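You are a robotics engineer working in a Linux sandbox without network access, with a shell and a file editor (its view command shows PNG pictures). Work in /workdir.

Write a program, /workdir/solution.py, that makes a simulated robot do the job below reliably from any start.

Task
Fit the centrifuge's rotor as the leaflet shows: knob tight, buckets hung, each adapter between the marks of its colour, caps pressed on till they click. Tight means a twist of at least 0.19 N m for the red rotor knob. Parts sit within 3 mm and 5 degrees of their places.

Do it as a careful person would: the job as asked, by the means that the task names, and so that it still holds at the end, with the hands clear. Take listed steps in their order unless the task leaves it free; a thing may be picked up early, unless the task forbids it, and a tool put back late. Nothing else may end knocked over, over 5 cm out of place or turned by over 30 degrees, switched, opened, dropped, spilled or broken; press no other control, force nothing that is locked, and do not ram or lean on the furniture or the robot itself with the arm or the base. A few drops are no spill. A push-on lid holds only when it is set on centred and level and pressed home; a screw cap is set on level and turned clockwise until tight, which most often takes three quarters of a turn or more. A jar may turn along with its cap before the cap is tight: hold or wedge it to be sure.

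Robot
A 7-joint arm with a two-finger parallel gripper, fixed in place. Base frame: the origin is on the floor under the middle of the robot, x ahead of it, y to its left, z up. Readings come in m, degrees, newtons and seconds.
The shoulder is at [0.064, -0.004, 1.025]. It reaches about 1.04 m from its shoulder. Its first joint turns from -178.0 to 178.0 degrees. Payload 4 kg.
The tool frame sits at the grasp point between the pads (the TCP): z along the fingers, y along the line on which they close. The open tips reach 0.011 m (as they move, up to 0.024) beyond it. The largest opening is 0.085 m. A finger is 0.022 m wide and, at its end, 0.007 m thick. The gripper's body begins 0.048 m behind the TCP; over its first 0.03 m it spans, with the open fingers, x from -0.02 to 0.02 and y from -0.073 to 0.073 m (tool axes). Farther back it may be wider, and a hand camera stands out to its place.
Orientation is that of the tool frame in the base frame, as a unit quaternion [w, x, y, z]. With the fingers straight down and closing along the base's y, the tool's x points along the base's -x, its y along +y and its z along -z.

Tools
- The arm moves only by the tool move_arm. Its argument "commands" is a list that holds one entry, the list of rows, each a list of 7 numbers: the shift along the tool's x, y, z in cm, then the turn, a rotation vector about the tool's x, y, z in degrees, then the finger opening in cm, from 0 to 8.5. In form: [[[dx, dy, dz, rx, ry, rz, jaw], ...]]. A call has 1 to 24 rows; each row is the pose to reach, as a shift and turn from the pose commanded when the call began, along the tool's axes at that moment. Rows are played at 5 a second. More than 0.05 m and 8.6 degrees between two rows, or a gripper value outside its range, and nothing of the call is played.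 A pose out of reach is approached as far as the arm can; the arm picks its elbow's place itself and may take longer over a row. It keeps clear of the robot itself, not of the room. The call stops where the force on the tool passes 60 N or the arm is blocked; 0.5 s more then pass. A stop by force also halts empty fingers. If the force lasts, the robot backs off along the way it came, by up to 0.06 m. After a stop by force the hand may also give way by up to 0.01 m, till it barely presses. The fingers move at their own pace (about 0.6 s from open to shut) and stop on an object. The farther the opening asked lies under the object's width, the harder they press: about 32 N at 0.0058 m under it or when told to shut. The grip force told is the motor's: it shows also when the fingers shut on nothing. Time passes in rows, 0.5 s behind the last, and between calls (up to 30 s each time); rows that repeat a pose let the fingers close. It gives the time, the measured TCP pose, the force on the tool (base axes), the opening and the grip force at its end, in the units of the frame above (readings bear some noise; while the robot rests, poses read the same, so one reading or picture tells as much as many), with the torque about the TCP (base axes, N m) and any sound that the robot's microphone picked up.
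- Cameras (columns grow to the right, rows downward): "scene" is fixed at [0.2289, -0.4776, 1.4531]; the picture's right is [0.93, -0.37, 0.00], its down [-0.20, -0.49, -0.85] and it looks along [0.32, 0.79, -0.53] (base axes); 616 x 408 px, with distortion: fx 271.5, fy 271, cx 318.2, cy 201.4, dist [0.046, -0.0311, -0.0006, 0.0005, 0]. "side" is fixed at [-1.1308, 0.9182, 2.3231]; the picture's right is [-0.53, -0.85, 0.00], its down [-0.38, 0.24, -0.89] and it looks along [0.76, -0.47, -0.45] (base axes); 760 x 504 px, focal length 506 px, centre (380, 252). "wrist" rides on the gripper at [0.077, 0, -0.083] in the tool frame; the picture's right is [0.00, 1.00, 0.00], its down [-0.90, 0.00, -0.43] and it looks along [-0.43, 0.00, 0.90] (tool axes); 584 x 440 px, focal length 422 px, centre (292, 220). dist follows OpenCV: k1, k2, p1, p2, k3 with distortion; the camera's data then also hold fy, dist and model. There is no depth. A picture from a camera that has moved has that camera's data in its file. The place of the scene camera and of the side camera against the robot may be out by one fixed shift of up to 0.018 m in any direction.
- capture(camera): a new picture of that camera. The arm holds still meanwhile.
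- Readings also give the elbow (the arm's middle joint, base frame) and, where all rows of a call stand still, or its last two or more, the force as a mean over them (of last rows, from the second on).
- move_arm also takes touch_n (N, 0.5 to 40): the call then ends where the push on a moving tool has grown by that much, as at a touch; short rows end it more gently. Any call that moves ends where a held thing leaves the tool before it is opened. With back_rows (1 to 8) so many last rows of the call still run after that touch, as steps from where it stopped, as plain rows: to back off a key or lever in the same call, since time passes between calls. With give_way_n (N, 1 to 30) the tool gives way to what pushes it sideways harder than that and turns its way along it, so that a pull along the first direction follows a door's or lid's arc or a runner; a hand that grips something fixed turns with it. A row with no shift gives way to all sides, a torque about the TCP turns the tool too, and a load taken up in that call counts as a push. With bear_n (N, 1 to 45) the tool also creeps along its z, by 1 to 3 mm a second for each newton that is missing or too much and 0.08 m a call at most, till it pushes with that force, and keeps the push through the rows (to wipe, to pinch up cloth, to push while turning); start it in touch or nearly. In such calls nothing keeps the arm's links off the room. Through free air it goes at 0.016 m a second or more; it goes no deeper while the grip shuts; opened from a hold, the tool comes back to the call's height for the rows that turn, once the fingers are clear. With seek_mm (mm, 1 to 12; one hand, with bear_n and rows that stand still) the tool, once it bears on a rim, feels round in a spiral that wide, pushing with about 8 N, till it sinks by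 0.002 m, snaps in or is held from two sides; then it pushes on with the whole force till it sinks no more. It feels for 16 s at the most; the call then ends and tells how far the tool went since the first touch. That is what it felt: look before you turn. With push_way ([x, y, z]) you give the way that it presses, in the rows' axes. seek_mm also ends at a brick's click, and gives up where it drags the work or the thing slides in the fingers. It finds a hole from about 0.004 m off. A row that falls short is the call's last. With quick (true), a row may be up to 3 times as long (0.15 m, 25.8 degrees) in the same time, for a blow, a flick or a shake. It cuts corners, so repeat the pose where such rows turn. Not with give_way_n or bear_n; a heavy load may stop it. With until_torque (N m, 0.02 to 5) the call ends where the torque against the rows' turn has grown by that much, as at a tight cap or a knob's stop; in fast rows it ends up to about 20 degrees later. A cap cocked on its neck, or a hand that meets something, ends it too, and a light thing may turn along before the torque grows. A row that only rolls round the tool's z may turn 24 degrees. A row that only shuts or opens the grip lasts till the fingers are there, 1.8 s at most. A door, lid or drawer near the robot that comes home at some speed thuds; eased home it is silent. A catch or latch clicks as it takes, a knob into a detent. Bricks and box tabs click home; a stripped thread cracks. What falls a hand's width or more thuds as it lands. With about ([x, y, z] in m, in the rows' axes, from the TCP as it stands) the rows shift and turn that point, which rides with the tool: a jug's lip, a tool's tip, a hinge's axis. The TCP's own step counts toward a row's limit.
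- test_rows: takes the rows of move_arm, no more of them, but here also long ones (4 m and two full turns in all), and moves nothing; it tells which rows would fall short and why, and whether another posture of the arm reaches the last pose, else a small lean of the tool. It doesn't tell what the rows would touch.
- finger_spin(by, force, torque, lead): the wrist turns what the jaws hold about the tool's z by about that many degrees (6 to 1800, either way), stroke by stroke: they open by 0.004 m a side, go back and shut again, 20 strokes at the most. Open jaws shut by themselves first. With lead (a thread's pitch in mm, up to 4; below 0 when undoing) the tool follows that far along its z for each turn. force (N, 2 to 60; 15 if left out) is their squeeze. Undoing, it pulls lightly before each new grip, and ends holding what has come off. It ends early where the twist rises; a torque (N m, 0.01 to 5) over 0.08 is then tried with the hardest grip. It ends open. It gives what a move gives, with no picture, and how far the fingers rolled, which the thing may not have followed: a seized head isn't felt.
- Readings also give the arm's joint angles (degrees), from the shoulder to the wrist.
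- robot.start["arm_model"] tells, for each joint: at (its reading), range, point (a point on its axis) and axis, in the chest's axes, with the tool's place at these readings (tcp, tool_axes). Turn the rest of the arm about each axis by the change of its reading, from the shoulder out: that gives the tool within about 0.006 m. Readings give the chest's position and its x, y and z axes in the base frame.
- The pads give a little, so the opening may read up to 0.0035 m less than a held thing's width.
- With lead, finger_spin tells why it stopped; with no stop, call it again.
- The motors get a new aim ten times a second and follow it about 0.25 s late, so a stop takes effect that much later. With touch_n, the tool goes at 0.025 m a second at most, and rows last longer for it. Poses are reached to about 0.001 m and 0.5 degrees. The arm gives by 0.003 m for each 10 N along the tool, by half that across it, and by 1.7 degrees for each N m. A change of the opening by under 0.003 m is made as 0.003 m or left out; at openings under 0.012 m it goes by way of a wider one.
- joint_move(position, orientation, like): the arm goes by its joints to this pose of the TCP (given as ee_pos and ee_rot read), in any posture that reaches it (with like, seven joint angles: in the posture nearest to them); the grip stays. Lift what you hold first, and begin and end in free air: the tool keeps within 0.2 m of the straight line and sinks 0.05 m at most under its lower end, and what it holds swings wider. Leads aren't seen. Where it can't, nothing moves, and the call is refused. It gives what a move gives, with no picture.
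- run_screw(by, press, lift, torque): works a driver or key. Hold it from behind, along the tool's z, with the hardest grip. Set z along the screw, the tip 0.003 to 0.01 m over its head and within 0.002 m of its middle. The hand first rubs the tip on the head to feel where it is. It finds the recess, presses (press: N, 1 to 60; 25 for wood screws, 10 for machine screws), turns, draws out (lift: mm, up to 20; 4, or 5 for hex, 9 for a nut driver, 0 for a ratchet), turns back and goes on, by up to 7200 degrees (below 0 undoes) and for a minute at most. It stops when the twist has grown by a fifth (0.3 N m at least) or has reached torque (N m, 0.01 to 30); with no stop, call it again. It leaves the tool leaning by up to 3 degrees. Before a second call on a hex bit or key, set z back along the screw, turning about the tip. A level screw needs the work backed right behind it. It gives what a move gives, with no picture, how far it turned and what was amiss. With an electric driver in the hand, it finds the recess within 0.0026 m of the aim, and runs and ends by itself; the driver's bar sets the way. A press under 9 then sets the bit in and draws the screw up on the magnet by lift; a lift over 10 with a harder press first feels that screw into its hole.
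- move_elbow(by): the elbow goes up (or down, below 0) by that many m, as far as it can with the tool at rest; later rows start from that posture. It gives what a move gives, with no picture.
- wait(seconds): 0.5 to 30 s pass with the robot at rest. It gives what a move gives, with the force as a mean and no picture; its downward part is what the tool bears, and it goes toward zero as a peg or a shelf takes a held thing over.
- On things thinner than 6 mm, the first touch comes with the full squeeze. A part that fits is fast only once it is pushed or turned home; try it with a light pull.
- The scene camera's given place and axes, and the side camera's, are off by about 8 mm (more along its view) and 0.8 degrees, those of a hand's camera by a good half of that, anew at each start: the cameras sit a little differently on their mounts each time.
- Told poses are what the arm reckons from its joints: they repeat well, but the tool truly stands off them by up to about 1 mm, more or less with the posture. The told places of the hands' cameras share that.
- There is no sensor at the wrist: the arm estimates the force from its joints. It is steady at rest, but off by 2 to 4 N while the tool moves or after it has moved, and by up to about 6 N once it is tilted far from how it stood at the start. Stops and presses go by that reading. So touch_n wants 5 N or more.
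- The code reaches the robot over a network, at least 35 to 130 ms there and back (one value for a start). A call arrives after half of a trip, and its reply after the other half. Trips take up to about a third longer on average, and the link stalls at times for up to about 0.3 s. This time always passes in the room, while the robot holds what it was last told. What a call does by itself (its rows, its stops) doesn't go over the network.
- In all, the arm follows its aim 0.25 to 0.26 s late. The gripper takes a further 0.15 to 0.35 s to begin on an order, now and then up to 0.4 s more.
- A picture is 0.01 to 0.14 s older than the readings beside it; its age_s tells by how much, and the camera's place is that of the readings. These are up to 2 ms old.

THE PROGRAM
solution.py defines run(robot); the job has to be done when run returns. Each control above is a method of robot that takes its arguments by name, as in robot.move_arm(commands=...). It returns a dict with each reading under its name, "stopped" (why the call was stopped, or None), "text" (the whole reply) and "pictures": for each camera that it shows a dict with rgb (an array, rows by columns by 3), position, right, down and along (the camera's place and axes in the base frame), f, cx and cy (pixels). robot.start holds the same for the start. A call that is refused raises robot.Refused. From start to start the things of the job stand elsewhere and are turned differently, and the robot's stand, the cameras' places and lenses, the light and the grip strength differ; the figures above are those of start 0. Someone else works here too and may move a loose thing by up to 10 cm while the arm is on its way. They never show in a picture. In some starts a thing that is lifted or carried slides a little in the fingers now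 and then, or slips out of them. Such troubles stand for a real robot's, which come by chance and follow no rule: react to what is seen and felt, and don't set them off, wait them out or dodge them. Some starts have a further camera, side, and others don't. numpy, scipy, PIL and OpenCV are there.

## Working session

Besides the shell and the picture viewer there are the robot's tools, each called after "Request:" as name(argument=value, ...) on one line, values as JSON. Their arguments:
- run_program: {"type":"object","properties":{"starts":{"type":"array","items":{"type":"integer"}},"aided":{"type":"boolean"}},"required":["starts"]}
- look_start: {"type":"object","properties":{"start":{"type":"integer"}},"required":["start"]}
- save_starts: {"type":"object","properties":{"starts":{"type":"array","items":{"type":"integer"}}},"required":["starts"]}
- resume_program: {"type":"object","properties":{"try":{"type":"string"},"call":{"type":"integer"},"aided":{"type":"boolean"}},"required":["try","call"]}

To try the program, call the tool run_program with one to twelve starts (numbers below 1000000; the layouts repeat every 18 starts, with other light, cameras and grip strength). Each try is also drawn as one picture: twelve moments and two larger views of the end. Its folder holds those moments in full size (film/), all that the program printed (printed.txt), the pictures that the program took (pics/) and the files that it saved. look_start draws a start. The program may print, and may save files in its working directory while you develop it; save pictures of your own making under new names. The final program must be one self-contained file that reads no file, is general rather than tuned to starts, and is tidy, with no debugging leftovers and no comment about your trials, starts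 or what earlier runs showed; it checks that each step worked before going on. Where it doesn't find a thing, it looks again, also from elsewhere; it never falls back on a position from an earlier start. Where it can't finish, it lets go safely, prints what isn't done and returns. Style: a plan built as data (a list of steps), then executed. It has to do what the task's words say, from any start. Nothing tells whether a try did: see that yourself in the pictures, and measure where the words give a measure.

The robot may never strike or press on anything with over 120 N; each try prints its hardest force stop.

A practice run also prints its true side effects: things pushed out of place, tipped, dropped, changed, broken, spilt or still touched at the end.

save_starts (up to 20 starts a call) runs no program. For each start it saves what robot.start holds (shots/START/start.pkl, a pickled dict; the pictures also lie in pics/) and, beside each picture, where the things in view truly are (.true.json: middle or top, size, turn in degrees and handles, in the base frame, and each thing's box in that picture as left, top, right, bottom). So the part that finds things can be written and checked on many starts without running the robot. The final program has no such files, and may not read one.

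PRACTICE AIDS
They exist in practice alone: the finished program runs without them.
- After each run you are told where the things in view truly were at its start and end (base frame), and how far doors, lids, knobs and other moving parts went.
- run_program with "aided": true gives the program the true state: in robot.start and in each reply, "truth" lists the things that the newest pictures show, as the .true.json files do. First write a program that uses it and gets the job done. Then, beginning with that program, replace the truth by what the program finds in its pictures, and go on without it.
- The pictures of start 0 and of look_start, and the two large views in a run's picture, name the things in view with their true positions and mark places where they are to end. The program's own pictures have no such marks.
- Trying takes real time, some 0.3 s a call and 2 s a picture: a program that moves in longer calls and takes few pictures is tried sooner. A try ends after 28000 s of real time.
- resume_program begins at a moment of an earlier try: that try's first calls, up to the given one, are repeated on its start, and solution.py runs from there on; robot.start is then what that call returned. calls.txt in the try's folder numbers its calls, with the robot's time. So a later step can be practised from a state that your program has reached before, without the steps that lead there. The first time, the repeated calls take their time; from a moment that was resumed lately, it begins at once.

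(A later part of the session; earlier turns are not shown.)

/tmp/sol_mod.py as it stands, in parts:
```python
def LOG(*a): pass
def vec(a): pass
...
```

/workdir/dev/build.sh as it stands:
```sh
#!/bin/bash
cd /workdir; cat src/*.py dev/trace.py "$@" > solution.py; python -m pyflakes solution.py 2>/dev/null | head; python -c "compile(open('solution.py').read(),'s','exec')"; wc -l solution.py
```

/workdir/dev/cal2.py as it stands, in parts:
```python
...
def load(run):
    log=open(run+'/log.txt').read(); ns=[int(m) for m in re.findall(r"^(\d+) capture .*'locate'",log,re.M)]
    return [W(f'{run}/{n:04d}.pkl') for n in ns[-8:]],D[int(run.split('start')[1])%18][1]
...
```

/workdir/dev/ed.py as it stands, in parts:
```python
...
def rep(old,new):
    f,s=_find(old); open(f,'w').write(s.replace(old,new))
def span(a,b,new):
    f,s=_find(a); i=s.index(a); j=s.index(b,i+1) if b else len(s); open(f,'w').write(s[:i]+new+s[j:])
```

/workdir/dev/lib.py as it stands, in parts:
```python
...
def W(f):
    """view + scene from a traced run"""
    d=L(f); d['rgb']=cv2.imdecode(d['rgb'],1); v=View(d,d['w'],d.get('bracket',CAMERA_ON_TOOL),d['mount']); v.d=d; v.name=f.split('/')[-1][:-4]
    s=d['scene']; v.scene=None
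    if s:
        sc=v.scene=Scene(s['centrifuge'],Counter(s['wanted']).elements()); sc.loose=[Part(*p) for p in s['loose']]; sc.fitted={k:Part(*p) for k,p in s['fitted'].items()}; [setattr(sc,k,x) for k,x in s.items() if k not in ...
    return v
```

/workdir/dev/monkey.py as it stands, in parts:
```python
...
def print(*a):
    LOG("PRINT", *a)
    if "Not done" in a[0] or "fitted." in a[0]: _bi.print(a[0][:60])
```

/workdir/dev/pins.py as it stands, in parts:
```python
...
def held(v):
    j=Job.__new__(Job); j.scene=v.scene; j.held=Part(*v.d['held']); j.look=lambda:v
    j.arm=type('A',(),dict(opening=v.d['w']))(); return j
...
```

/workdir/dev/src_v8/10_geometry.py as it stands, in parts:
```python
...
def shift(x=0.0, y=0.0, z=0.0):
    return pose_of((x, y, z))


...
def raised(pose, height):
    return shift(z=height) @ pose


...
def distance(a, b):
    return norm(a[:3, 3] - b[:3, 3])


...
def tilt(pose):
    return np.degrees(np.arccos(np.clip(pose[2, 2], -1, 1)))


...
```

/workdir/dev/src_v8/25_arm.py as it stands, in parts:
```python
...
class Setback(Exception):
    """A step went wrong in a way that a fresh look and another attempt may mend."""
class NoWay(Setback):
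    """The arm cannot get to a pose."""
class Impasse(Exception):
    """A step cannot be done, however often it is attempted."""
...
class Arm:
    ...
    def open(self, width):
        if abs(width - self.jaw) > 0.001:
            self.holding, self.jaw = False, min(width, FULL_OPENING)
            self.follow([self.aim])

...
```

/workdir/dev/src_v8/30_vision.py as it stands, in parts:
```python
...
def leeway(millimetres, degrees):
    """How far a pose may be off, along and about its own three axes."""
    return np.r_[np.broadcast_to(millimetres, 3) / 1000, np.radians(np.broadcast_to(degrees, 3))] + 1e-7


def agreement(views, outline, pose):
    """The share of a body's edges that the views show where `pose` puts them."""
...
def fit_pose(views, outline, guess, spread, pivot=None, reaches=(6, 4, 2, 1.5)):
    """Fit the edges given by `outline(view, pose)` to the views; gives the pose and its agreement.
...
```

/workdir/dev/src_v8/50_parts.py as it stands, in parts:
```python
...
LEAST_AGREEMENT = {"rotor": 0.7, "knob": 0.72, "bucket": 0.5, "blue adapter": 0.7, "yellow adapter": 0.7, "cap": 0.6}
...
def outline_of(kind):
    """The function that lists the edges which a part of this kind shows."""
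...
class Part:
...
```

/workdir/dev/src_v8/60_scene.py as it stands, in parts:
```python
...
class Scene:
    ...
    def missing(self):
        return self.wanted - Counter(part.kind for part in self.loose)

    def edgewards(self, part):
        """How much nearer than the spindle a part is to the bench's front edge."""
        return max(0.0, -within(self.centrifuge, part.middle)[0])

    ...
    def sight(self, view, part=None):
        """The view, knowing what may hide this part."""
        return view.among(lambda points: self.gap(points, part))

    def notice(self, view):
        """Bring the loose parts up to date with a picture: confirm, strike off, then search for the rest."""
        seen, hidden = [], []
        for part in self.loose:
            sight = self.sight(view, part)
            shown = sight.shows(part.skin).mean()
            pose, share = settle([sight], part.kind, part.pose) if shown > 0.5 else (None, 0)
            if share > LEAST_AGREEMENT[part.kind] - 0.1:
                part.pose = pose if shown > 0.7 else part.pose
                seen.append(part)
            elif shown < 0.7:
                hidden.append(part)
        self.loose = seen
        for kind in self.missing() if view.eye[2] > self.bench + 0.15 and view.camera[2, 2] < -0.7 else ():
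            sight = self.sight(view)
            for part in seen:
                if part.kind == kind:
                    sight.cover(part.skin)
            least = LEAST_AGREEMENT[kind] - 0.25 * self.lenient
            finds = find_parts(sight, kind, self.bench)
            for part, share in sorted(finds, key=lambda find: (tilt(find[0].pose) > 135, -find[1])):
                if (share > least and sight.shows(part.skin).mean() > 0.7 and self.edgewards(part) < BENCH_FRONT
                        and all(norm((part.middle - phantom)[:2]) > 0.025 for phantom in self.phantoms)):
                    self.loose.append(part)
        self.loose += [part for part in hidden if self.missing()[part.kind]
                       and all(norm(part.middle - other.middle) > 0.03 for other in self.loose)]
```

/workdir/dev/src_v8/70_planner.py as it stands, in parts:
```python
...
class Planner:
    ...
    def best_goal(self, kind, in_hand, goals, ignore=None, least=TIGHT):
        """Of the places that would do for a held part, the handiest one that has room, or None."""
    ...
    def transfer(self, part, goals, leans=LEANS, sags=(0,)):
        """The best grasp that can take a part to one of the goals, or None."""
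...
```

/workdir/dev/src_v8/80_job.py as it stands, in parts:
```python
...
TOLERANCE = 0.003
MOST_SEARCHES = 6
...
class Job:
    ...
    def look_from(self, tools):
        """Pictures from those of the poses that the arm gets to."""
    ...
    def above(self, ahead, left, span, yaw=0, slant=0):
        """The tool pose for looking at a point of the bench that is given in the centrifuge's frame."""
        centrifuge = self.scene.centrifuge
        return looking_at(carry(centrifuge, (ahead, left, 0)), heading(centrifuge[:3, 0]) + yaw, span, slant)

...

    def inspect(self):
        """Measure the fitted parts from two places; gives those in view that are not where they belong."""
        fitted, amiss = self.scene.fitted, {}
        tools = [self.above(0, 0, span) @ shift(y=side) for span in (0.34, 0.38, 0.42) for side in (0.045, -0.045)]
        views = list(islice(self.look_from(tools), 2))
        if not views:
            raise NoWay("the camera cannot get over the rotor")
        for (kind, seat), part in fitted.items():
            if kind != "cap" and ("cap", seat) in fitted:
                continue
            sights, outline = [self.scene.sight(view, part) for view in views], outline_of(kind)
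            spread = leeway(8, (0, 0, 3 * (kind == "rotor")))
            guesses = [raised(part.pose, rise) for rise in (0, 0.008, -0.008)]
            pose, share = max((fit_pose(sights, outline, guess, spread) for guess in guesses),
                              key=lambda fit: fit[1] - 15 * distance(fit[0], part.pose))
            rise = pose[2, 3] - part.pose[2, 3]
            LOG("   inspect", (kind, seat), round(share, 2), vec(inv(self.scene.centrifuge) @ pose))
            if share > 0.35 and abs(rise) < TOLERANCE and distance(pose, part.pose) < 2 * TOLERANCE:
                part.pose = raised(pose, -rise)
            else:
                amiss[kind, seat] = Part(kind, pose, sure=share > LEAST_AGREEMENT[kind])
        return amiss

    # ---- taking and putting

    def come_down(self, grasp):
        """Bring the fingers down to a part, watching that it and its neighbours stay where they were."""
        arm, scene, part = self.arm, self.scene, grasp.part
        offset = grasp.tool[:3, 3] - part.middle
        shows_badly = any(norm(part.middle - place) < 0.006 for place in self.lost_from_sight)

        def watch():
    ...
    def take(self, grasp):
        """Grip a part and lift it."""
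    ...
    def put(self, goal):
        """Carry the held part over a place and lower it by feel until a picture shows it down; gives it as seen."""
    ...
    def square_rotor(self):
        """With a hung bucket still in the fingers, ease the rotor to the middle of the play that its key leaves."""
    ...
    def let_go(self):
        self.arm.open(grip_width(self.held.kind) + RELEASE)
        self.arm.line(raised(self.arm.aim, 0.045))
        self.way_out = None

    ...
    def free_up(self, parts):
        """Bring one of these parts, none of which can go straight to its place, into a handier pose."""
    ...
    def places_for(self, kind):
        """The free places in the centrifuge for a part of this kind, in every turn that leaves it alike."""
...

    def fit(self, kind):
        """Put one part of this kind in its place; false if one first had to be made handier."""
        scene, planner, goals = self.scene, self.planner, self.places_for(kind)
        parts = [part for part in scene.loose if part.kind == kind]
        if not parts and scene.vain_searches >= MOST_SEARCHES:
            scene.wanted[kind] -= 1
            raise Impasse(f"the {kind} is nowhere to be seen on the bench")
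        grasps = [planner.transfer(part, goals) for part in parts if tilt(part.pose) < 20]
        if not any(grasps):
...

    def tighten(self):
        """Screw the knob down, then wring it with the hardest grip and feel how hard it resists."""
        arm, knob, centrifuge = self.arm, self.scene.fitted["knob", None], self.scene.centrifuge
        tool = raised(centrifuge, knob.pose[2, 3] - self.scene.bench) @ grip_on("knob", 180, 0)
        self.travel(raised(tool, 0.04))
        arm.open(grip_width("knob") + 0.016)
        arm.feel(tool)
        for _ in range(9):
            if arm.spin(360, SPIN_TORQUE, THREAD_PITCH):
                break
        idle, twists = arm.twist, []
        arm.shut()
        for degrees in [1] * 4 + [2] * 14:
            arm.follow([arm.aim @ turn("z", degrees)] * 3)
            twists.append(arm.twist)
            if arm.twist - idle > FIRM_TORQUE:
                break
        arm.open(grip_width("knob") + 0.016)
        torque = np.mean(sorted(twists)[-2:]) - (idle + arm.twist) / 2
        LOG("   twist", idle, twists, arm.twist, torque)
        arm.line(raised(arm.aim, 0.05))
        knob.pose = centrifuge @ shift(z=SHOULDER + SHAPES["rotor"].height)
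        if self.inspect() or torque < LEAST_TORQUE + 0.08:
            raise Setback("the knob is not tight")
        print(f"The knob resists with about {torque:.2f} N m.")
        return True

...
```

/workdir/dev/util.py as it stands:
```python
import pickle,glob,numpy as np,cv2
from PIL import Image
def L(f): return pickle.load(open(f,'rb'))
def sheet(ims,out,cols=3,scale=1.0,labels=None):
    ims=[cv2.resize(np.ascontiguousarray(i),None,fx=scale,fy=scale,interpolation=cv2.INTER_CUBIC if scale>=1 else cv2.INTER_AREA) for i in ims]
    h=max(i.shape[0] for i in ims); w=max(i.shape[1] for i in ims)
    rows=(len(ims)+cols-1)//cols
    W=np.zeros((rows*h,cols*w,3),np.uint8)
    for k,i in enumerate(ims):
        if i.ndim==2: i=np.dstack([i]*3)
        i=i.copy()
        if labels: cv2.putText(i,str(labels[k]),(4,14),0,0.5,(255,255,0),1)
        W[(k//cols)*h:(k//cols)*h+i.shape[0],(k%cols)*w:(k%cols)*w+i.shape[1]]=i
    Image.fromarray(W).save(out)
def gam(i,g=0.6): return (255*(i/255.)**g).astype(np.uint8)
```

View /workdir/v/a.png

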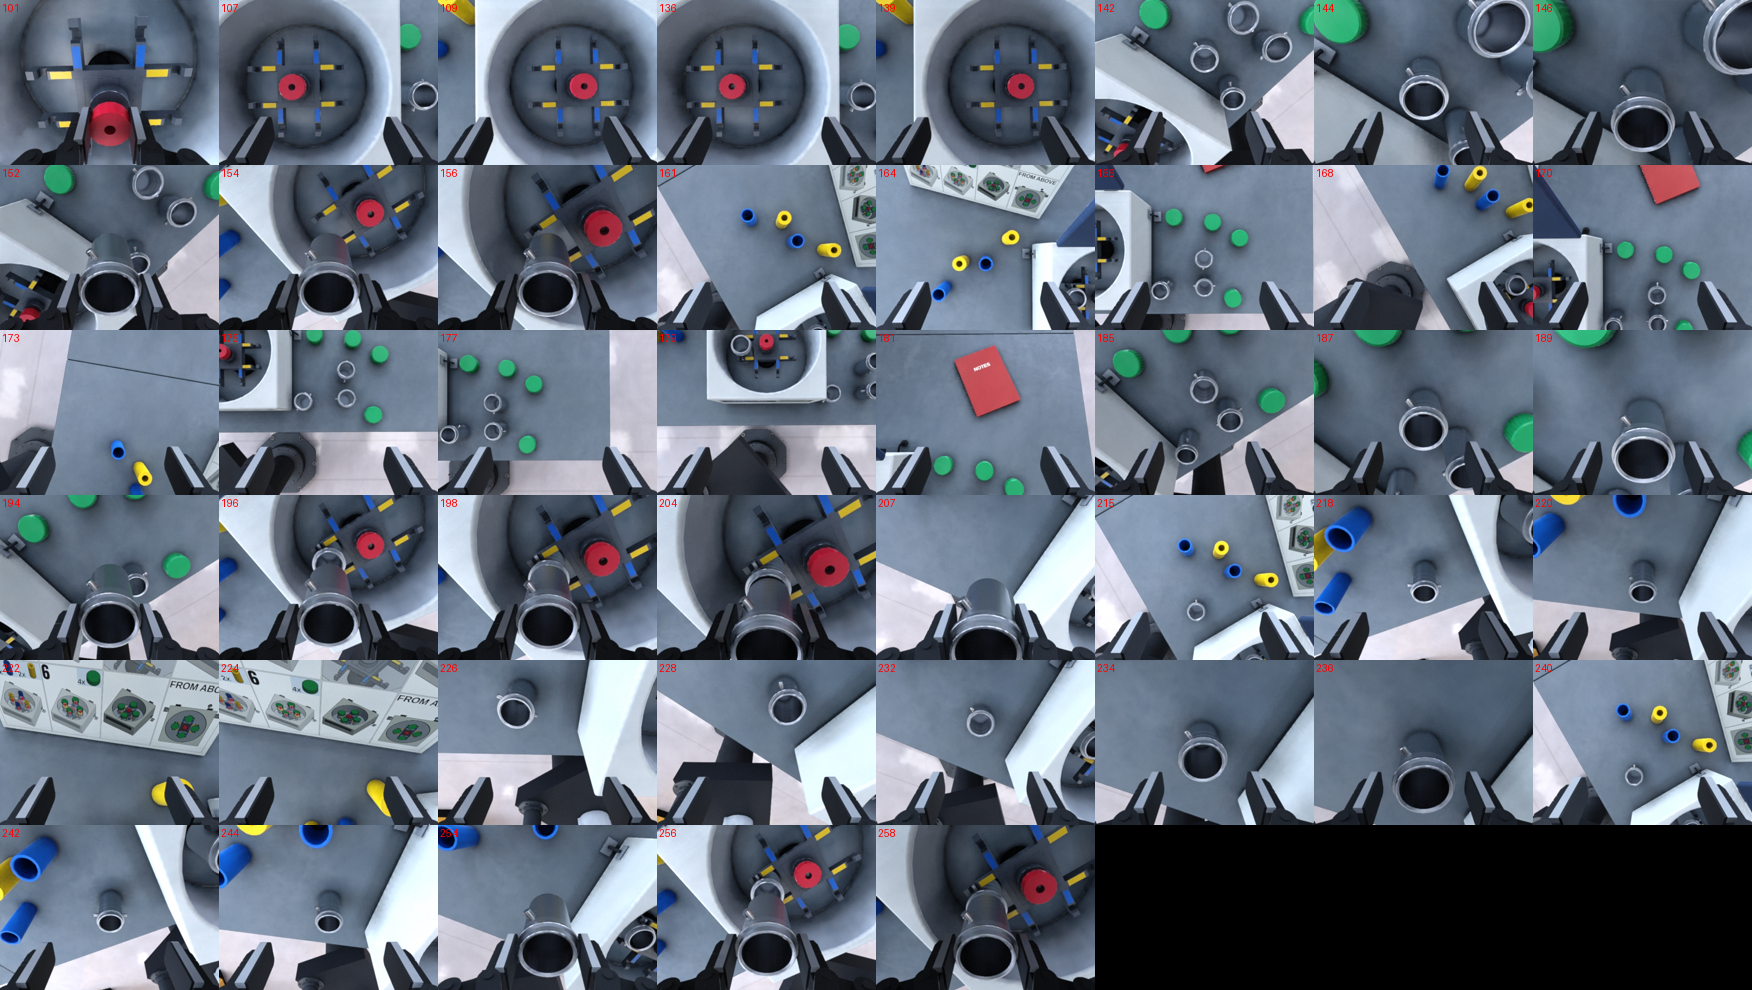

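```bash
cd /workdir && cat > dev/slips.py <<'E'
import glob,re,os
n=0
for d in sorted(glob.glob('/workdir/runs/*')):
    f=d+'/log.txt'
    if not os.path.exists(f): continue
    L=open(f).read().split('\n')
    for i,l in enumerate(L):
        if l.startswith('PRINT') and 'slipped' in l:
            # last capture before it
            j=i
            while j>0 and ' capture ' not in L[j]: j-=1
            k=i-1
            while k>0 and not re.match(r'\d+ (move_arm|joint_move)',L[k]): k-=1
            print(d.split('/')[-1], l[6:40].split(':')[0], '|', L[j][:70], '|', re.sub(r' F .* w ',' w ',L[k])[:100], L[k].split(']')[-1])
            n+=1
print(n)
E
python dev/slips.py | cut -c1-270 | tail -70; cat src/40_centrifuge.py | sed -n 1,60p
```

```text
010_start3 set a cap on bucket 3 | 352 capture ['fit', 'take', 'watch'] | 355 move_arm  t 701.8 [0.7763, -0.0297, 0.9156] w 0.0395 q [-2, 56, 2, 41, -2, 73, 3]  stopped in ro   stopped in row 7: the held thing left the tool; the commande
013_start14 set the knob on the stud | 51 capture ['take', 'g', 'look_at_held'] | 52 joint_move  t 91.2 [0.2859, 0.4576, 0.9391] w 0.0 q [63, 32, -1, 82, 1, 65, 0] thud the held thin  thud the held thing left the tool; the commanded pose is now the 
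013_start5 hang the buckets | 116 capture ['fit', 'take', 'watch'] | 119 move_arm  t 388.6 [0.4723, 0.0444, 0.9509] w 0.0 q [6, 20, 0, 101, 0, 59, -1]  stopped in row 6:   stopped in row 6: the held thing left the tool; the commande
018_start17 put yellow adapter 1 between the y | 254 capture ['take', 'come_down', 'watch'] | 258 move_arm  t 627.2 [0.3236, 0.5071, 0.9132] w 0.0167 q [62, 42, -1, 70, 0, 68, -3]  stopped in ro   stopped in row 4: the held thing left the tool; the commande
019_start20 set cap 2 on | 340 capture ['take', 'g', 'look_at_held'] | 341 joint_move  t 761.1 [0.7379, 0.1362, 0.9375] w 0.0044 q [11, 56, 0, 36, -1, 83, -4] thud the hel  thud the held thing left the tool; the commanded pose is now the 
019_start23 hang bucket 1 | 130 capture ['take', 'come_down', 'watch'] | 134 move_arm  t 414.5 [0.633, 0.0871, 0.941] w 0.0389 q [8, 41, 0, 65, 0, 74, -6]  stopped in row 5:   stopped in row 5: the held thing left the tool; the commande
019_start23 hang bucket 2 | 186 capture ['take', 'come_down', 'watch'] | 189 move_arm  t 534.9 [0.6169, 0.0453, 0.8322] w 0.0389 q [5, 45, 1, 79, -1, 55, -3]  stopped in row   stopped in row 5: the held thing left the tool; the commande
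019_start25 set the rotor on the spindle | 33 capture ['take', 'come_down', 'watch'] | 36 move_arm  t 81.9 [0.2792, 0.4635, 0.7936] w 0.0248 q [64, 44, -1, 92, 1, 44, 1]  stopped in row 3   stopped in row 3: the held thing left the tool; the commande
019_start27 set the rotor on the spindle | 33 capture ['take', 'come_down', 'watch'] | 37 move_arm  t 78.9 [0.3013, 0.4634, 0.8679] w 0.0 q [61, 39, -2, 86, 1, 56, 6]  stopped in row 4: t   stopped in row 4: the held thing left the tool; the commande
019_start27 set cap 4 on | 428 capture ['take', 'g', 'look_at_held'] | 429 joint_move  t 920.2 [0.5645, 0.1636, 0.9438] w 0.004 q [18, 35, 0, 77, -1, 68, -6] thud the held  thud the held thing left the tool; the commanded pose is now the 
019_start28 set the rotor on the spindle | 33 capture ['take', 'come_down', 'watch'] | 37 move_arm  t 81.1 [0.2904, 0.3392, 0.8586] w 0.0 q [53, 28, -3, 110, 2, 42, 34]  stopped in row 4:   stopped in row 4: the held thing left the tool; the commande
022_start35 set the knob on the stud | 111 capture ['take', 'g', 'look_at_held'] | 113 joint_move  t 211.8 [0.2982, 0.2753, 0.9221] w 0.0 q [89, 30, -1, 124, 58, 65, -133] thud the he  thud the held thing left the tool; the commanded pose is now the 
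022_start37 hang bucket 2 | 162 capture ['take', 'come_down', 'watch'] | 166 move_arm  t 472.4 [0.6211, 0.1045, 0.9159] w 0.0051 q [10, 41, 0, 70, 0, 68, 3]  stopped in row    stopped in row 4: the held thing left the tool; the commande
022_start37 hang bucket 3 | 279 capture ['take', 'come_down', 'watch'] | 282 move_arm  t 729.1 [0.2506, 0.4761, 0.7885] w 0.0363 q [67, 64, -1, 54, -1, 90, -4]  stopped in r   stopped in row 2: the held thing left the tool; the commande
022_start37 set cap 2 on | 651 capture ['take', 'g', 'look_at_held'] | 652 joint_move  t 1445.6 [0.5858, 0.2381, 0.9391] w 0.03 q [24, 41, 0, 66, -1, 73, 2] thud the held   thud the held thing left the tool; the commanded pose is now the 
023_start44 set the rotor on the spindle | 33 capture ['take', 'come_down', 'watch'] | 37 move_arm  t 80.0 [0.2395, 0.539, 0.9639] w 0.0 q [70, 39, -3, 66, 2, 75, 0] thud stopped in row 7  thud stopped in row 7: the held thing left the tool; the commande
023_start45 set the rotor on the spindle | 33 capture ['take', 'come_down', 'watch'] | 36 move_arm  t 84.5 [0.3016, 0.4633, 0.7937] w 0.0252 q [61, 45, -2, 89, 1, 46, 6]  stopped in row 4   stopped in row 4: the held thing left the tool; the commande
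023_start45 put blue adapter 2 between the blu | 339 capture ['take', 'come_down', 'watch'] | 343 move_arm  t 837.8 [0.1921, 0.6166, 0.9275] w 0.022 q [77, 50, -1, 51, 1, 79, -8]  stopped in row   stopped in row 4: the held thing left the tool; the commande
023_start45 put blue adapter 2 between the blu | 359 capture ['take', 'come_down', 'watch'] | 363 move_arm  t 872.4 [0.0885, 0.6872, 0.9457] w 0.0256 q [87, 56, 0, 34, 0, 85, 57] thud stopped in  thud stopped in row 7: the held thing left the tool; the commande
023_start45 put blue adapter 2 between the blu | 403 capture ['take', 'g', 'look_at_held'] | 405 joint_move  t 960.4 [0.1661, 0.5698, 1.0103] w 0.0 q [52, 29, -3, 106, -80, 52, 123] thud the he  thud the held thing left the tool; the commanded pose is now the 
023_start51 hang bucket 2 | 144 capture ['take', 'come_down', 'watch'] | 148 move_arm  t 444.0 [0.6373, 0.1126, 0.9299] w 0.0356 q [11, 43, 0, 64, 0, 72, -3]  stopped in row   stopped in row 5: the held thing left the tool; the commande
024_start53 hang bucket 2 | 131 capture ['take', 'come_down', 'watch'] | 135 move_arm  t 433.2 [0.6903, 0.0094, 0.9748] w 0.0 q [1, 49, 0, 44, 0, 87, 4] thud stopped in row   thud stopped in row 7: the held thing left the tool; the commande
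024_start53 hang bucket 4 | 283 capture ['take', 'come_down', 'watch'] | 287 move_arm  t 723.2 [0.6673, 0.0395, 0.9276] w 0.0008 q [4, 46, 1, 58, -1, 75, -3]  stopped in row   stopped in row 5: the held thing left the tool; the commande
024_start62 put yellow adapter 2 between the y | 298 capture ['take', 'g', 'look_at_held'] | 299 joint_move  t 677.6 [0.3658, 0.5517, 1.0225] w 0.0 q [60, 35, -1, 63, -1, 68, 8] thud the held t  thud the held thing left the tool; the commanded pose is now the 
026_start70 set cap 2 on | 343 capture ['take', 'come_down', 'watch'] | 347 move_arm  t 765.5 [0.8693, -0.0434, 0.9392] w 0.0 q [-4, 62, 0, 29, -2, 66, 4] thud stopped in r  thud stopped in row 7: the held thing left the tool; the commande
026_start70 set cap 3 on | 393 capture ['take', 'g', 'look_at_held'] | 394 joint_move  t 845.6 [0.7509, 0.1409, 0.9319] w 0.0 q [5, 47, -2, 60, -14, 55, 58] thud the held   thud the held thing left the tool; the commanded pose is now the 
026_start70 set cap 4 on | 476 capture ['take', 'come_down', 'watch'] | 480 move_arm  t 982.0 [0.7555, 0.0058, 0.9253] w 0.0101 q [0, 60, 0, 31, 0, 86, 40] thud stopped in   thud stopped in row 7: the held thing left the tool; the commande
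026_start76 set cap 4 on | 417 capture ['take', 'come_down', 'watch'] | 421 move_arm  t 890.2 [0.6788, 0.0839, 0.9342] w 0.0376 q [8, 49, 2, 52, -1, 79, -7] thud stopped in  thud stopped in row 7: the held thing left the tool; the commande
027_start80 put yellow adapter 1 between the y | 266 capture ['take', 'come_down', 'watch'] | 270 move_arm  t 638.0 [0.347, 0.5766, 0.9491] w 0.0 q [63, 52, -2, 43, 1, 85, 26]  stopped in row 5:   stopped in row 5: the held thing left the tool; the commande
027_start88 set cap 2 on | 352 capture ['take', 'g', 'look_at_held'] | 353 joint_move  t 777.2 [0.8356, 0.0258, 0.9451] w 0.0041 q [3, 54, 2, 42, 0, 60, -3] thud the held   thud the held thing left the tool; the commanded pose is now the 
028_start97 hang bucket 3 | 159 capture ['take', 'come_down', 'watch'] | 162 move_arm  t 479.4 [0.594, 0.0167, 0.8331] w 0.0318 q [2, 43, 1, 85, -1, 53, 4]  stopped in row 5   stopped in row 5: the held thing left the tool; the commande
028_start97 set cap 3 on | 401 capture ['take', 'g', 'look_at_held'] | 402 joint_move  t 919.3 [0.6569, 0.0423, 0.9673] w 0.008 q [3, 43, 0, 57, 0, 79, -7] thud the held t  thud the held thing left the tool; the commanded pose is now the 
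028_start97 set cap 3 on | 421 capture ['take', 'g', 'look_at_held'] | 422 joint_move  t 964.0 [0.6685, 0.034, 0.9285] w 0.0115 q [-18, 55, 0, 60, -45, 84, 45] thud the he  thud the held thing left the tool; the commanded pose is now the 
030_start16 set the knob on the stud | 111 capture ['take', 'g', 'look_at_held'] | 112 joint_move  t 208.8 [0.2277, 0.5669, 0.9318] w 0.0 q [73, 42, -1, 65, 1, 71, -14] thud the held   thud the held thing left the tool; the commanded pose is now the 
030_start16 hang bucket 1 | 243 capture ['take', 'come_down', 'watch'] | 247 move_arm  t 633.0 [0.7545, 0.0029, 0.9905] w 0.0004 q [0, 56, 0, 26, 0, 92, 5] thud stopped in r  thud stopped in row 7: the held thing left the tool; the commande
030_start16 put blue adapter 2 between the blu | 514 capture ['take', 'g', 'look_at_held'] | 515 joint_move  t 1130.7 [0.335, 0.391, 0.9231] w 0.0 q [46, 21, 2, 111, -30, 35, -113] thud the hel  thud the held thing left the tool; the commanded pose is now the 
030_start16 put blue adapter 2 between the blu | 531 capture ['take', 'come_down', 'watch'] | 535 move_arm  t 1172.0 [0.4041, 0.4613, 0.8694] w 0.0 q [54, 48, -2, 67, 5, 70, 30]  stopped in row    stopped in row 4: the held thing left the tool; the commande
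030_start16 set cap 3 on | 773 capture ['take', 'come_down', 'watch'] | 777 move_arm  t 1580.8 [0.811, 0.1191, 0.9367] w 0.0349 q [5, 43, 1, 87, -84, 13, 93] thud stopped i  thud stopped in row 7: the held thing left the tool; the commande
030_start9 hang bucket 1 | 135 capture ['take', 'come_down', 'watch'] | 139 move_arm  t 467.7 [0.5598, 0.1279, 0.9452] w 0.0087 q [15, 33, 1, 81, -1, 67, -51]  stopped in r   stopped in row 6: the held thing left the tool; the commande
030_start9 hang bucket 4 | 361 capture ['take', 'g', 'look_at_held'] | 362 joint_move  t 925.7 [0.486, 0.1941, 0.9968] w 0.0 q [24, 24, 0, 85, 0, 71, -34] thud the held th  thud the held thing left the tool; the commanded pose is now the 
030_start9 hang bucket 4 | 378 capture ['take', 'come_down', 'watch'] | 382 move_arm  t 975.9 [0.8305, 0.0542, 0.9326] w 0.0251 q [-3, 45, 0, 80, -61, 18, 67]  stopped in r   stopped in row 7: the held thing left the tool; the commande
030_start9 hang bucket 4 | 423 capture ['take', 'come_down', 'watch'] | 427 move_arm  t 1077.7 [0.628, 0.0424, 0.9927] w 0.0192 q [4, 38, -1, 62, 0, 80, 22] thud stopped in  thud stopped in row 7: the held thing left the tool; the commande
030_start9 put blue adapter 2 between the blu | 542 capture ['take', 'come_down', 'watch'] | 546 move_arm  t 1304.0 [0.1912, 0.6157, 1.0078] w 0.0 q [77, 49, -2, 39, 2, 92, -8] thud stopped in   thud stopped in row 7: the held thing left the tool; the commande
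030_start9 put blue adapter 2 between the blu | 601 capture ['take', 'come_down', 'watch'] | 605 move_arm  t 1403.3 [0.1922, 0.6013, 0.9695] w 0.0139 q [76, 46, -2, 51, 1, 82, 2]  stopped in ro   stopped in row 6: the held thing left the tool; the commande
030_start9 put blue adapter 2 between the blu | 663 capture ['take', 'come_down', 'watch'] | 667 move_arm  t 1509.0 [0.1925, 0.6008, 0.9693] w 0.0105 q [77, 46, -2, 52, 1, 82, 2]  stopped in ro   stopped in row 6: the held thing left the tool; the commande
031_start1 put yellow adapter 2 between the y | 563 capture ['take', 'g', 'look_at_held'] | 565 joint_move  t 1167.3 [0.6208, 0.4106, 0.9884] w 0.0 q [35, 49, -1, 43, -1, 76, 32]  the held thi   the held thing left the tool; the commanded pose is now the 
031_start1 put yellow adapter 2 between the y | 650 capture ['put', 'g', 'look_at_held'] | 651 move_arm  t 1369.4 [0.1554, 0.6169, 0.8448] w 0.0249 q [64, 49, 2, 114, -123, 51, 163]  stopped    stopped in row 11: the held thing left the tool; the command
034_start106 set cap 1 on | 335 capture ['take', 'come_down', 'watch'] | 339 move_arm  t 734.6 [0.8829, 0.1291, 0.9026] w 0.0299 q [8, 65, -1, 28, 0, 60, 2]  stopped in row    stopped in row 6: the held thing left the tool; the commande
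034_start109 hang bucket 2 | 135 capture ['take', 'come_down', 'watch'] | 139 move_arm  t 421.9 [0.6225, 0.1055, 0.9642] w 0.0 q [10, 39, 0, 65, 0, 76, -9]  stopped in row 6:   stopped in row 6: the held thing left the tool; the commande
034_start113 set cap 3 on | 424 capture ['take', 'g', 'look_at_held'] | 425 joint_move  t 891.9 [0.709, 0.2225, 0.9405] w 0.026 q [18, 57, 0, 34, -3, 86, -19] thud the held  thud the held thing left the tool; the commanded pose is now the 
034_start114 hang bucket 2 | 129 capture ['take', 'come_down', 'watch'] | 133 move_arm  t 405.0 [0.614, 0.2233, 0.9493] w 0.0384 q [18, 47, 2, 53, -10, 84, -62]  stopped in r   stopped in row 6: the held thing left the tool; the commande
034_start114 put blue adapter 1 between the blu | 230 capture ['take', 'come_down', 'watch'] | 234 move_arm  t 564.4 [0.3553, 0.5725, 0.9431] w 0.0 q [62, 52, -2, 43, 2, 85, 36]  stopped in row 5   stopped in row 5: the held thing left the tool; the commande
034_start114 put blue adapter 2 between the blu | 305 capture ['take', 'come_down', 'watch'] | 309 move_arm  t 711.0 [0.299, 0.5718, 0.9722] w 0.0 q [67, 47, -1, 48, 1, 85, 2]  stopped in row 6:    stopped in row 6: the held thing left the tool; the commande
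034_start114 put blue adapter 2 between the blu | 324 capture ['take', 'come_down', 'watch'] | 328 move_arm  t 740.3 [0.3013, 0.5149, 0.8767] w 0.0 q [68, 44, 1, 74, 4, 63, 82]  stopped in row 5:   stopped in row 5: the held thing left the tool; the commande
034_start114 put yellow adapter 1 between the y | 391 capture ['take', 'come_down', 'watch'] | 395 move_arm  t 843.6 [0.23, 0.6797, 0.9255] w 0.0068 q [75, 59, -2, 33, 2, 84, 3]  stopped in row 4   stopped in row 4: the held thing left the tool; the commande
55
# ---------------------------------------------------------------- the centrifuge
# Its frame lies on the bench under the spindle, with x towards the lid's hinge.

HOUSING_HALF, HOUSING_TOP = 0.135, 0.150
BOWL_RADIUS, BOWL_FLOOR = 0.120, 0.035
CONE_RADIUS, SHOULDER, KEY_TOP, STUD_TOP = 0.032, 0.092, 0.1045, 0.134
LID_OPEN, LID_LOW = 115, 10
LID_BOX = ((-0.020, -0.137, 0.0), (0.005, 0.137, 0.275))
HANDLE_BAR, HANDLE_HALVES = np.array([-0.010, 0.0, 0.300]), np.array([0.008, 0.05, 0.010])
LEAFLET_LENGTH, LEAFLET_HALF, LEAFLET_SLOPE, EASEL_DEPTH = 0.297, 0.21, 60, 0.195
BENCH_HEIGHTS = np.arange(0.62, 0.87, 0.02)


def lid_pose(degrees):
    """The frame of the lid when it is open this far, with z from the hinge to the handle."""
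    return shift(0.137, 0, 0.169) @ turn("y", degrees - 90)


def centrifuge_gap(points, lid):
    """Distance of points, given in its frame, from the centrifuge, its two anchors and its lid."""
    mirrored = np.stack([points[..., 0], abs(points[..., 1]), points[..., 2]], axis=-1)
    block = box_gap(points, (-HOUSING_HALF, -HOUSING_HALF, -1), (HOUSING_HALF, HOUSING_HALF, HOUSING_TOP))
    on_lid = within(lid_pose(lid), points)
    return np.min([np.maximum(block, -cylinder_gap(points, BOWL_RADIUS, BOWL_FLOOR, 1)),
                   cylinder_gap(points, CONE_RADIUS, 0, 0.05), cylinder_gap(points, 0.02, 0, SHOULDER),
                   box_gap(mirrored, (0.084, 0, -1), (0.118, 0.167, 0.03)),
                   box_gap(on_lid, *LID_BOX), box_gap(on_lid - HANDLE_BAR, -HANDLE_HALVES, HANDLE_HALVES)], axis=0)


def leaflet_gap(points):
    """Distance of points, given in its frame, from the leaflet on its easel."""
    return np.maximum(box_gap(points, (0, -LEAFLET_HALF, -1), (EASEL_DEPTH, LEAFLET_HALF, 0.9 * LEAFLET_LENGTH)),
                      within(turn("y", -LEAFLET_SLOPE), points)[..., 2]) - 0.003


def housing_outline(view, pose):
    """The foot of the cone and those top edges of the housing that stand against the bench."""
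    points, along = rectangle(UP * (HOUSING_TOP - 0.0022), HOUSING_HALF, HOUSING_HALF, 16)
    outward = np.cross(along, UP)
    keep = (outward @ within(pose, view.eye) < HOUSING_HALF - 0.01) & (outward[:, 0] < 0.5)
    return [Edge(*circle(CONE_RADIUS, BOWL_FLOOR), "dark"), Edge(points[keep], along[keep], "light")]


def spindle_outline(view, pose):
    """The housing together with the spindle's key and the tip of its stud."""
    return housing_outline(view, pose) + [Edge(*rectangle(UP * KEY_TOP, 0.006, 0.009), "light"),
                                          Edge(*circle(0.003, STUD_TOP, 16), "light")]


def find_centrifuge(views):
    """Find the black cone in its bowl, the white square around it and the side with the blue lid."""
    rim = rectangle(UP * HOUSING_TOP, HOUSING_HALF - 0.008, HOUSING_HALF - 0.008, 12)[0]
    around = rectangle(UP * HOUSING_TOP, HOUSING_HALF + 0.008, HOUSING_HALF + 0.008, 12)[0]
    best, best_share = None, 0.55
    for view in views:
        light, level = view.shades["light"], BENCH_HEIGHTS.mean() + BOWL_FLOOR
        flat, valid, places = plan_view(view, light, view.on_level(view.centre, level), 0.2, 0.004)
        darkness = 1 - ring_mean(flat, valid, 0, 8) / (ring_mean(flat, valid, 10, 16) + 1)

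        def contrast(pose):
```

```bash
cd /workdir && cat dev/lib.py dev/state.py dev/ed.py; grep -n "capture.*inspect" runs/034_start103/log.txt | head -5; grep -n "capture" runs/034_start103/log.txt | sed -n 12,30p; ls -d runs/*/log.txt | wc -l; for d in runs/02[6-9]* runs/03[0-4]*; do echo -n "$(basename $d):$(ls $d/*.pkl 2>/dev/null | wc -l) "; done
```

```text
import glob,sys
sys.path.insert(0,'/workdir/dev')
from util import *
SRC='def LOG(*a): pass\ndef vec(a): pass\n'+''.join(open(f).read() for f in sorted(glob.glob('/workdir/src/*.py')))
open('/tmp/sol_mod.py','w').write(SRC)
sys.path.insert(0,'/tmp'); sys.dont_write_bytecode=True
import sol_mod
from sol_mod import *
np.set_printoptions(precision=4,suppress=True,linewidth=170)
def V(f,mount=np.eye(4)):
    d=L(f); v=View(d,d['w'],CAMERA_ON_TOOL,mount); v.d=d; v.name=f.split('/')[-1]; return v
def draw(v,items,scale=1):
    im=cv2.resize(v.d['rgb'],None,fx=scale,fy=scale,interpolation=cv2.INTER_CUBIC)
    for outline,pose in items:
        for e in outline(v,pose):
            P=carry(pose,e.points)
            for u,ok in zip(v.project(P),v.shows(P)):
                cv2.circle(im,tuple(int(x) for x in np.clip(np.round(((u+.5)*scale-.5)*16),-1e6,1e6)),12,(255,0,255) if ok else (255,128,0),-1,cv2.LINE_AA,4)
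    return im
def vec(T): return np.r_[T[:3,3]*1000,np.degrees(Rotation.from_matrix(T[:3,:3]).as_rotvec())].round(2)
KIND={'rotor':'rotor','rotor bucket':'bucket','green bucket cap':'cap','blue tube adapter':'blue adapter','yellow tube adapter':'yellow adapter','red rotor knob':'knob'}
def W(f):
    """view + scene from a traced run"""
    d=L(f); d['rgb']=cv2.imdecode(d['rgb'],1); v=View(d,d['w'],d.get('bracket',CAMERA_ON_TOOL),d['mount']); v.d=d; v.name=f.split('/')[-1][:-4]
    s=d['scene']; v.scene=None
    if s:
        sc=v.scene=Scene(s['centrifuge'],Counter(s['wanted']).elements()); sc.loose=[Part(*p) for p in s['loose']]; sc.fitted={k:Part(*p) for k,p in s['fitted'].items()}; [setattr(sc,k,x) for k,x in s.items() if k not in('centrifuge','wanted','loose','fitted')]
    return v
"""state.py RUN N : prints code that restores the job state of that capture"""
import sys; sys.path.insert(0,'/workdir/dev')
from util import *
import base64
d=L(f'/workdir/runs/{sys.argv[1]}/{int(sys.argv[2]):04d}.pkl')
keep={k:d.get(k) for k in('mount','holding','jaw','held','clicked','scene','step')}
def plain(o):
    if isinstance(o,np.ndarray): return 'np.array(%r)'%o.round(7).tolist()
    if isinstance(o,dict): return '{'+','.join(plain(k)+':'+plain(v) for k,v in o.items())+'}'
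    if isinstance(o,tuple): return '('+''.join(plain(x)+',' for x in o)+')'
    if isinstance(o,list): return '['+','.join(map(plain,o))+']'
    if isinstance(o,np.generic): return repr(o.item())
    return repr(o)
print('_D='+plain(keep))
print('''
def _restore(j):
    s=_D['scene']; j.mount=_D['mount']; j.clicked=_D['clicked']
    sc=j.scene=Scene(s['centrifuge'],s['wanted']); sc.loose=[Part(*p) for p in s['loose']]; sc.fitted={k:Part(*p) for k,p in s['fitted'].items()}
    for k,v in s.items():
        if k not in('centrifuge','wanted','loose','fitted'): setattr(sc,k,v)
    j.planner=Planner(j.kinematics,sc); j.arm.jaw=_D['jaw']; j.arm.holding=_D['holding']; j.held=_D['held'] and Part(*_D['held'])
    return j
_init3=Job.__init__
def _init4(self,robot,kinds): _init3(self,robot,kinds); _restore(self)
Job.__init__=_init4
PLAN[:]=PLAN[[st.title for st in PLAN].index(_D['step']):]
''')
import glob
def _find(old):
    fs=[f for f in sorted(glob.glob('/workdir/src/*.py')) if old in open(f).read()]
    assert len(fs)==1 and open(fs[0]).read().count(old)==1,(fs,old)
    return fs[0],open(fs[0]).read()
def rep(old,new):
    f,s=_find(old); open(f,'w').write(s.replace(old,new))
def span(a,b,new):
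    f,s=_find(a); i=s.index(a); j=s.index(b,i+1) if b else len(s); open(f,'w').write(s[:i]+new+s[j:])
68:49 capture ['fit', 'inspect', 'look_from']
70:51 capture ['fit', 'inspect', 'look_from']
107:74 capture ['fit', 'inspect', 'look_from']
109:76 capture ['fit', 'inspect', 'look_from']
144:107 capture ['tighten', 'inspect', 'look_from']
31:26 capture ['survey', 'look_around', 'look_from']
37:29 capture ['take', 'come_down', 'watch']
40:31 capture ['take', 'come_down', 'watch']
43:33 capture ['take', 'come_down', 'watch']
49:38 capture ['take', 'g', 'look_at_held']
53:40 capture ['put', 'g', 'look_at_held']
57:42 capture ['put', 'g', 'look_at_held']
61:44 capture ['put', 'g', 'look_at_held']
68:49 capture ['fit', 'inspect', 'look_from']
70:51 capture ['fit', 'inspect', 'look_from']
76:54 capture ['take', 'come_down', 'watch']
79:56 capture ['take', 'come_down', 'watch']
82:58 capture ['take', 'come_down', 'watch']
88:63 capture ['take', 'g', 'look_at_held']
92:65 capture ['put', 'g', 'look_at_held']
96:67 capture ['put', 'g', 'look_at_held']
100:69 capture ['put', 'g', 'look_at_held']
107:74 capture ['fit', 'inspect', 'look_from']
109:76 capture ['fit', 'inspect', 'look_from']
134
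026_start65:154 026_start66:155 026_start67:141 026_start68:146 026_start69:142 026_start70:178 026_start71:146 026_start72:142 026_start73:142 026_start74:142 026_start75:142 026_start76:156 027_start77:155 027_start78:146 027_start79:150 027_start80:161 027_start81:153 027_start82:156 027_start83:161 027_start84:197 027_start85:146 027_start86:165 027_start87:146 027_start88:156 028_start100:145 028_start101:160 028_start102:162 028_start89:153 028_start90:151 028_start91:147 028_start92:152 028_start93:146 028_start94:148 028_start95:159 028_start96:149 028_start97:308 029_start3:195 030_start1:124 030_start13:541 030_start16:339 030_start4:118 030_start7:64 030_start9:331 031_start1:297 031_start10:143 031_start13:146 031_start2:203 031_start4:289 031_start7:255 032_start10:77 033_start10:49 034_start103:146 034_start104:152 034_start105:150 034_start106:170 034_start107:158 034_start108:153 034_start109:158 034_start110:152 034_start111:151 034_start112:153 034_start113:163 034_start114:203 
```

```bash
cd /workdir && cp -r src dev/src_v8b 2>/dev/null; cat > dev/empty.py <<'E'
"""empty.py RUNGLOB... : agreement of the seat check on empty places and on filled ones"""
import sys; sys.path.insert(0,'/workdir/dev')
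from lib import *
import re,pickle
from types import SimpleNamespace as NS
def measure(sc,views,part):
    kind=part.kind
    sights, outline = [sc.sight(view, part) for view in views], outline_of(kind)
    spread = leeway(8, (0, 0, 3 * (kind == "rotor")))
    guesses = [raised(part.pose, rise) for rise in (0, 0.008, -0.008)]
    pose, share = max((fit_pose(sights, outline, guess, spread) for guess in guesses), key=lambda fit: fit[1] - 15 * distance(fit[0], part.pose))
    return share,(pose-part.pose)[2,3],distance(pose,part.pose)
out=[]
for g in sys.argv[2:]:
  for d in sorted(glob.glob('/workdir/runs/'+g)):
    ns=[int(l.split()[0]) for l in open(d+'/log.txt') if "capture" in l and "'inspect'" in l]
    for a,b in zip(ns[::2],ns[1::2]):
        if b-a>5: break
        vs=[W('%s/%04d.pkl'%(d,n)) for n in (a,b)]; sc=vs[0].scene
        key=list(sc.fitted)[-1]
        out.append((d.split('/')[-1],a,key[0],True,*measure(sc,vs,sc.fitted[key])))
        nxt=[k for k in sc.wanted if sc.wanted[k]-(k==key[0])>0]
        if nxt:
            for goal in {g.seat:g for g in Job.places_for(NS(scene=sc),nxt[0])}.values():
                out.append((d.split('/')[-1],a,nxt[0],False,*measure(sc,vs,Part(nxt[0],goal.pose))))
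pickle.dump(out,open(sys.argv[1],'wb'))
E
export OMP_NUM_THREADS=1; (timeout 560 python dev/empty.py /tmp/e1.pk '034*' '028_start9[0-5]' &  timeout 560 python dev/empty.py /tmp/e2.pk '027*' '026_start7[0-5]'; wait); python - <<'E'
import pickle,numpy as np
o=pickle.load(open('/tmp/e1.pk','rb'))+pickle.load(open('/tmp/e2.pk','rb'))
for k in ('rotor','knob','bucket','blue adapter','yellow adapter','cap'):
    for f in (True,False):
        r=[x for x in o if x[2]==k and x[3]==f]
        if r:
            s=np.array([x[4] for x in r]); ok=np.array([x[4]>.35 and abs(x[5])<.003 and x[6]<.006 for x in r])
            print(k,f,len(r),np.percentile(s,[0,1,10,50,90,99,100]).round(2),'accepted',ok.sum())
E
```

```text
rotor True 36 [0.85 0.85 0.86 0.89 0.91 0.92 0.92] accepted 36
knob True 72 [0.95 0.96 0.98 0.99 1.   1.   1.  ] accepted 72
knob False 36 [0.   0.   0.   0.   0.   0.01 0.02] accepted 0
bucket True 144 [0.6  0.62 0.65 0.71 0.78 0.82 0.85] accepted 144
bucket False 504 [0.03 0.04 0.06 0.09 0.13 0.15 0.18] accepted 0
blue adapter True 72 [0.86 0.86 0.92 0.98 1.   1.   1.  ] accepted 72
blue adapter False 108 [0.06 0.09 0.15 0.21 0.27 0.31 0.33] accepted 0
yellow adapter True 71 [0.82 0.83 0.87 0.97 0.99 1.   1.  ] accepted 71
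yellow adapter False 108 [0.   0.   0.04 0.17 0.37 0.49 0.54] accepted 0
cap True 175 [0.8  0.82 0.86 0.91 0.98 0.99 1.  ] accepted 175
cap False 350 [0.   0.   0.   0.   0.02 0.07 0.17] accepted 0
```

```bash
cd /workdir && rm -rf dev/src_v8b && python - <<'E'
import sys; sys.path.insert(0,'dev')
from ed import *
span('    def inspect(self):','    # ---- taking and putting','''    def look_into_bowl(self):
        """Pictures of the bowl from two places."""
        tools = [self.above(0, 0, span) @ shift(y=side) for span in (0.34, 0.38, 0.42) for side in (0.045, -0.045)]
        views = list(islice(self.look_from(tools), 2))
        if not views:
            raise NoWay("the camera cannot get over the rotor")
        return views

    def inspect(self):
        """Measure the fitted parts; gives those in view that are not where they belong."""
        fitted, views, amiss = self.scene.fitted, self.look_into_bowl(), {}
        for (kind, seat), part in fitted.items():
            if kind != "cap" and ("cap", seat) in fitted:
                continue
            pose, share = self.scene.measure(views, part)
            rise = pose[2, 3] - part.pose[2, 3]
            LOG("   inspect", (kind, seat), round(share, 2), vec(inv(self.scene.centrifuge) @ pose))
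            if share > 0.35 and abs(rise) < TOLERANCE and distance(pose, part.pose) < 2 * TOLERANCE:
                part.pose = raised(pose, -rise)
            else:
                amiss[kind, seat] = Part(kind, pose, sure=share > LEAST_AGREEMENT[kind])
        return amiss

''')
rep('''    def notice(self, view):''','''    def measure(self, views, part):
        """Where the views show a part that is meant to sit in the centrifuge; also gives the agreement."""
        sights, spread = [self.sight(view, part) for view in views], leeway(8, (0, 0, 3 * (part.kind == "rotor")))
        fits = [fit_pose(sights, outline_of(part.kind), raised(part.pose, rise), spread) for rise in (0, 0.008, -0.008)]
        return max(fits, key=lambda fit: fit[1] - 15 * distance(fit[0], part.pose))

    def notice(self, view):''')
span('    def fit(self, kind):','    def tighten(self):','''    def find_in_place(self, kind, goals):
        """A part that is gone from the bench may have dropped into one of its places; gives that place, or None."""
        scene = self.scene
        if scene.missing()[kind]:
            views = self.look_into_bowl()
            for goal in {goal.seat: goal for goal in goals}.values():
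                part = Part(kind, goal.pose)
                LOG("   in place?", goal.seat, scene.measure(views, part)[1])
                if scene.measure(views, part)[1] > LEAST_AGREEMENT[kind]:
                    scene.fitted[kind, goal.seat], scene.vain_searches = part, 0
                    return goal
        return None

    def bring(self, kind, goals):
        """Bring a part from the bench to one of the goals and give that; None if it first had to be made handier."""
        scene, planner = self.scene, self.planner
        parts = [part for part in scene.loose if part.kind == kind]
        if not parts and scene.vain_searches >= MOST_SEARCHES:
            scene.wanted[kind] -= 1
            raise Impasse(f"the {kind} is nowhere to be seen on the bench")
        grasps = [planner.transfer(part, goals) for part in parts if tilt(part.pose) < 20]
        if not any(grasps):
            self.free_up(parts)
            return None
        self.take(max(filter(None, grasps), key=lambda grasp: grasp.merit - 40 * scene.edgewards(grasp.part)))
        goal = planner.best_goal(kind, self.held.pose, goals) or planner.best_goal(kind, self.held.pose, goals, least=0)
        if goal is None:
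            raise Setback(f"the {kind} has shifted in the fingers")
        self.put(goal)
        scene.fitted[kind, goal.seat] = Part(kind, goal.pose)
        if kind == "cap" and "snap" in self.arm.heard:
            self.clicked.add(goal.seat)
        if kind == "bucket":
            with suppress(Setback):
                self.square_rotor()
        self.let_go()
        return goal

    def fit(self, kind):
        """Get one more part of this kind into its place and see that it sits there."""
        scene, goals = self.scene, self.places_for(kind)
        goal = self.find_in_place(kind, goals) or self.bring(kind, goals)
        if goal is None:
            return False
        if stray := self.inspect().get((kind, goal.seat)):
            del scene.fitted[kind, goal.seat]
            scene.loose += [stray] * stray.sure
            self.clicked.discard(goal.seat)
            raise Setback(f"the {kind} does not sit in its place")
        scene.wanted[kind] -= 1
        return True

''')
E
bash dev/build.sh; cat dev/monkey.py | head -60
```

```text
1991 solution.py


# ---- development only: lets parts fall, to practise picking them up again
_take = Job.take; _dropped = set(); _rng = [None]
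def _take2(self, grasp):
    _take(self, grasp)
    r = _rng[0] = _rng[0] or np.random.default_rng(int(abs(self.mount[0, 3]) * 1e9))
    if _step[0] in _dropped: return
    _dropped.add(_step[0])
    if r.random() > (0.8 if self.held.kind == "knob" else 0.4): return
    arm = self.arm; lean = r.uniform(10, 30) if self.held.kind == "rotor" else r.uniform(35, 75)
    pts = np.vstack([hand_skin(0.085), self.held.skin])
    for _ in range(60):
        pivot = pose_of(arm.aim[:3, 3]) @ turn("z", r.uniform(0, 360))
        goal = raised(pivot @ turn("y", lean) @ inv(pivot) @ arm.aim, -r.uniform(0.0, 0.08))
        way = [between(arm.aim, goal, s) for s in np.linspace(0, 1, 8)]
        if self.planner.room(way, pts).min() > 0.01 and all(map(self.planner.reaches, way)): break
    else: return
    self.way_out = arm.aim; arm.line(goal); arm.open(0.085); arm.note(arm.robot.wait(seconds=1.0), arm.aim)
    raise Setback("DROP")
Job.take = _take2
_print = print
def print(*a):
    LOG("PRINT", *a)
    if "Not done" in a[0] or "fitted." in a[0]: _bi.print(a[0][:60])
```

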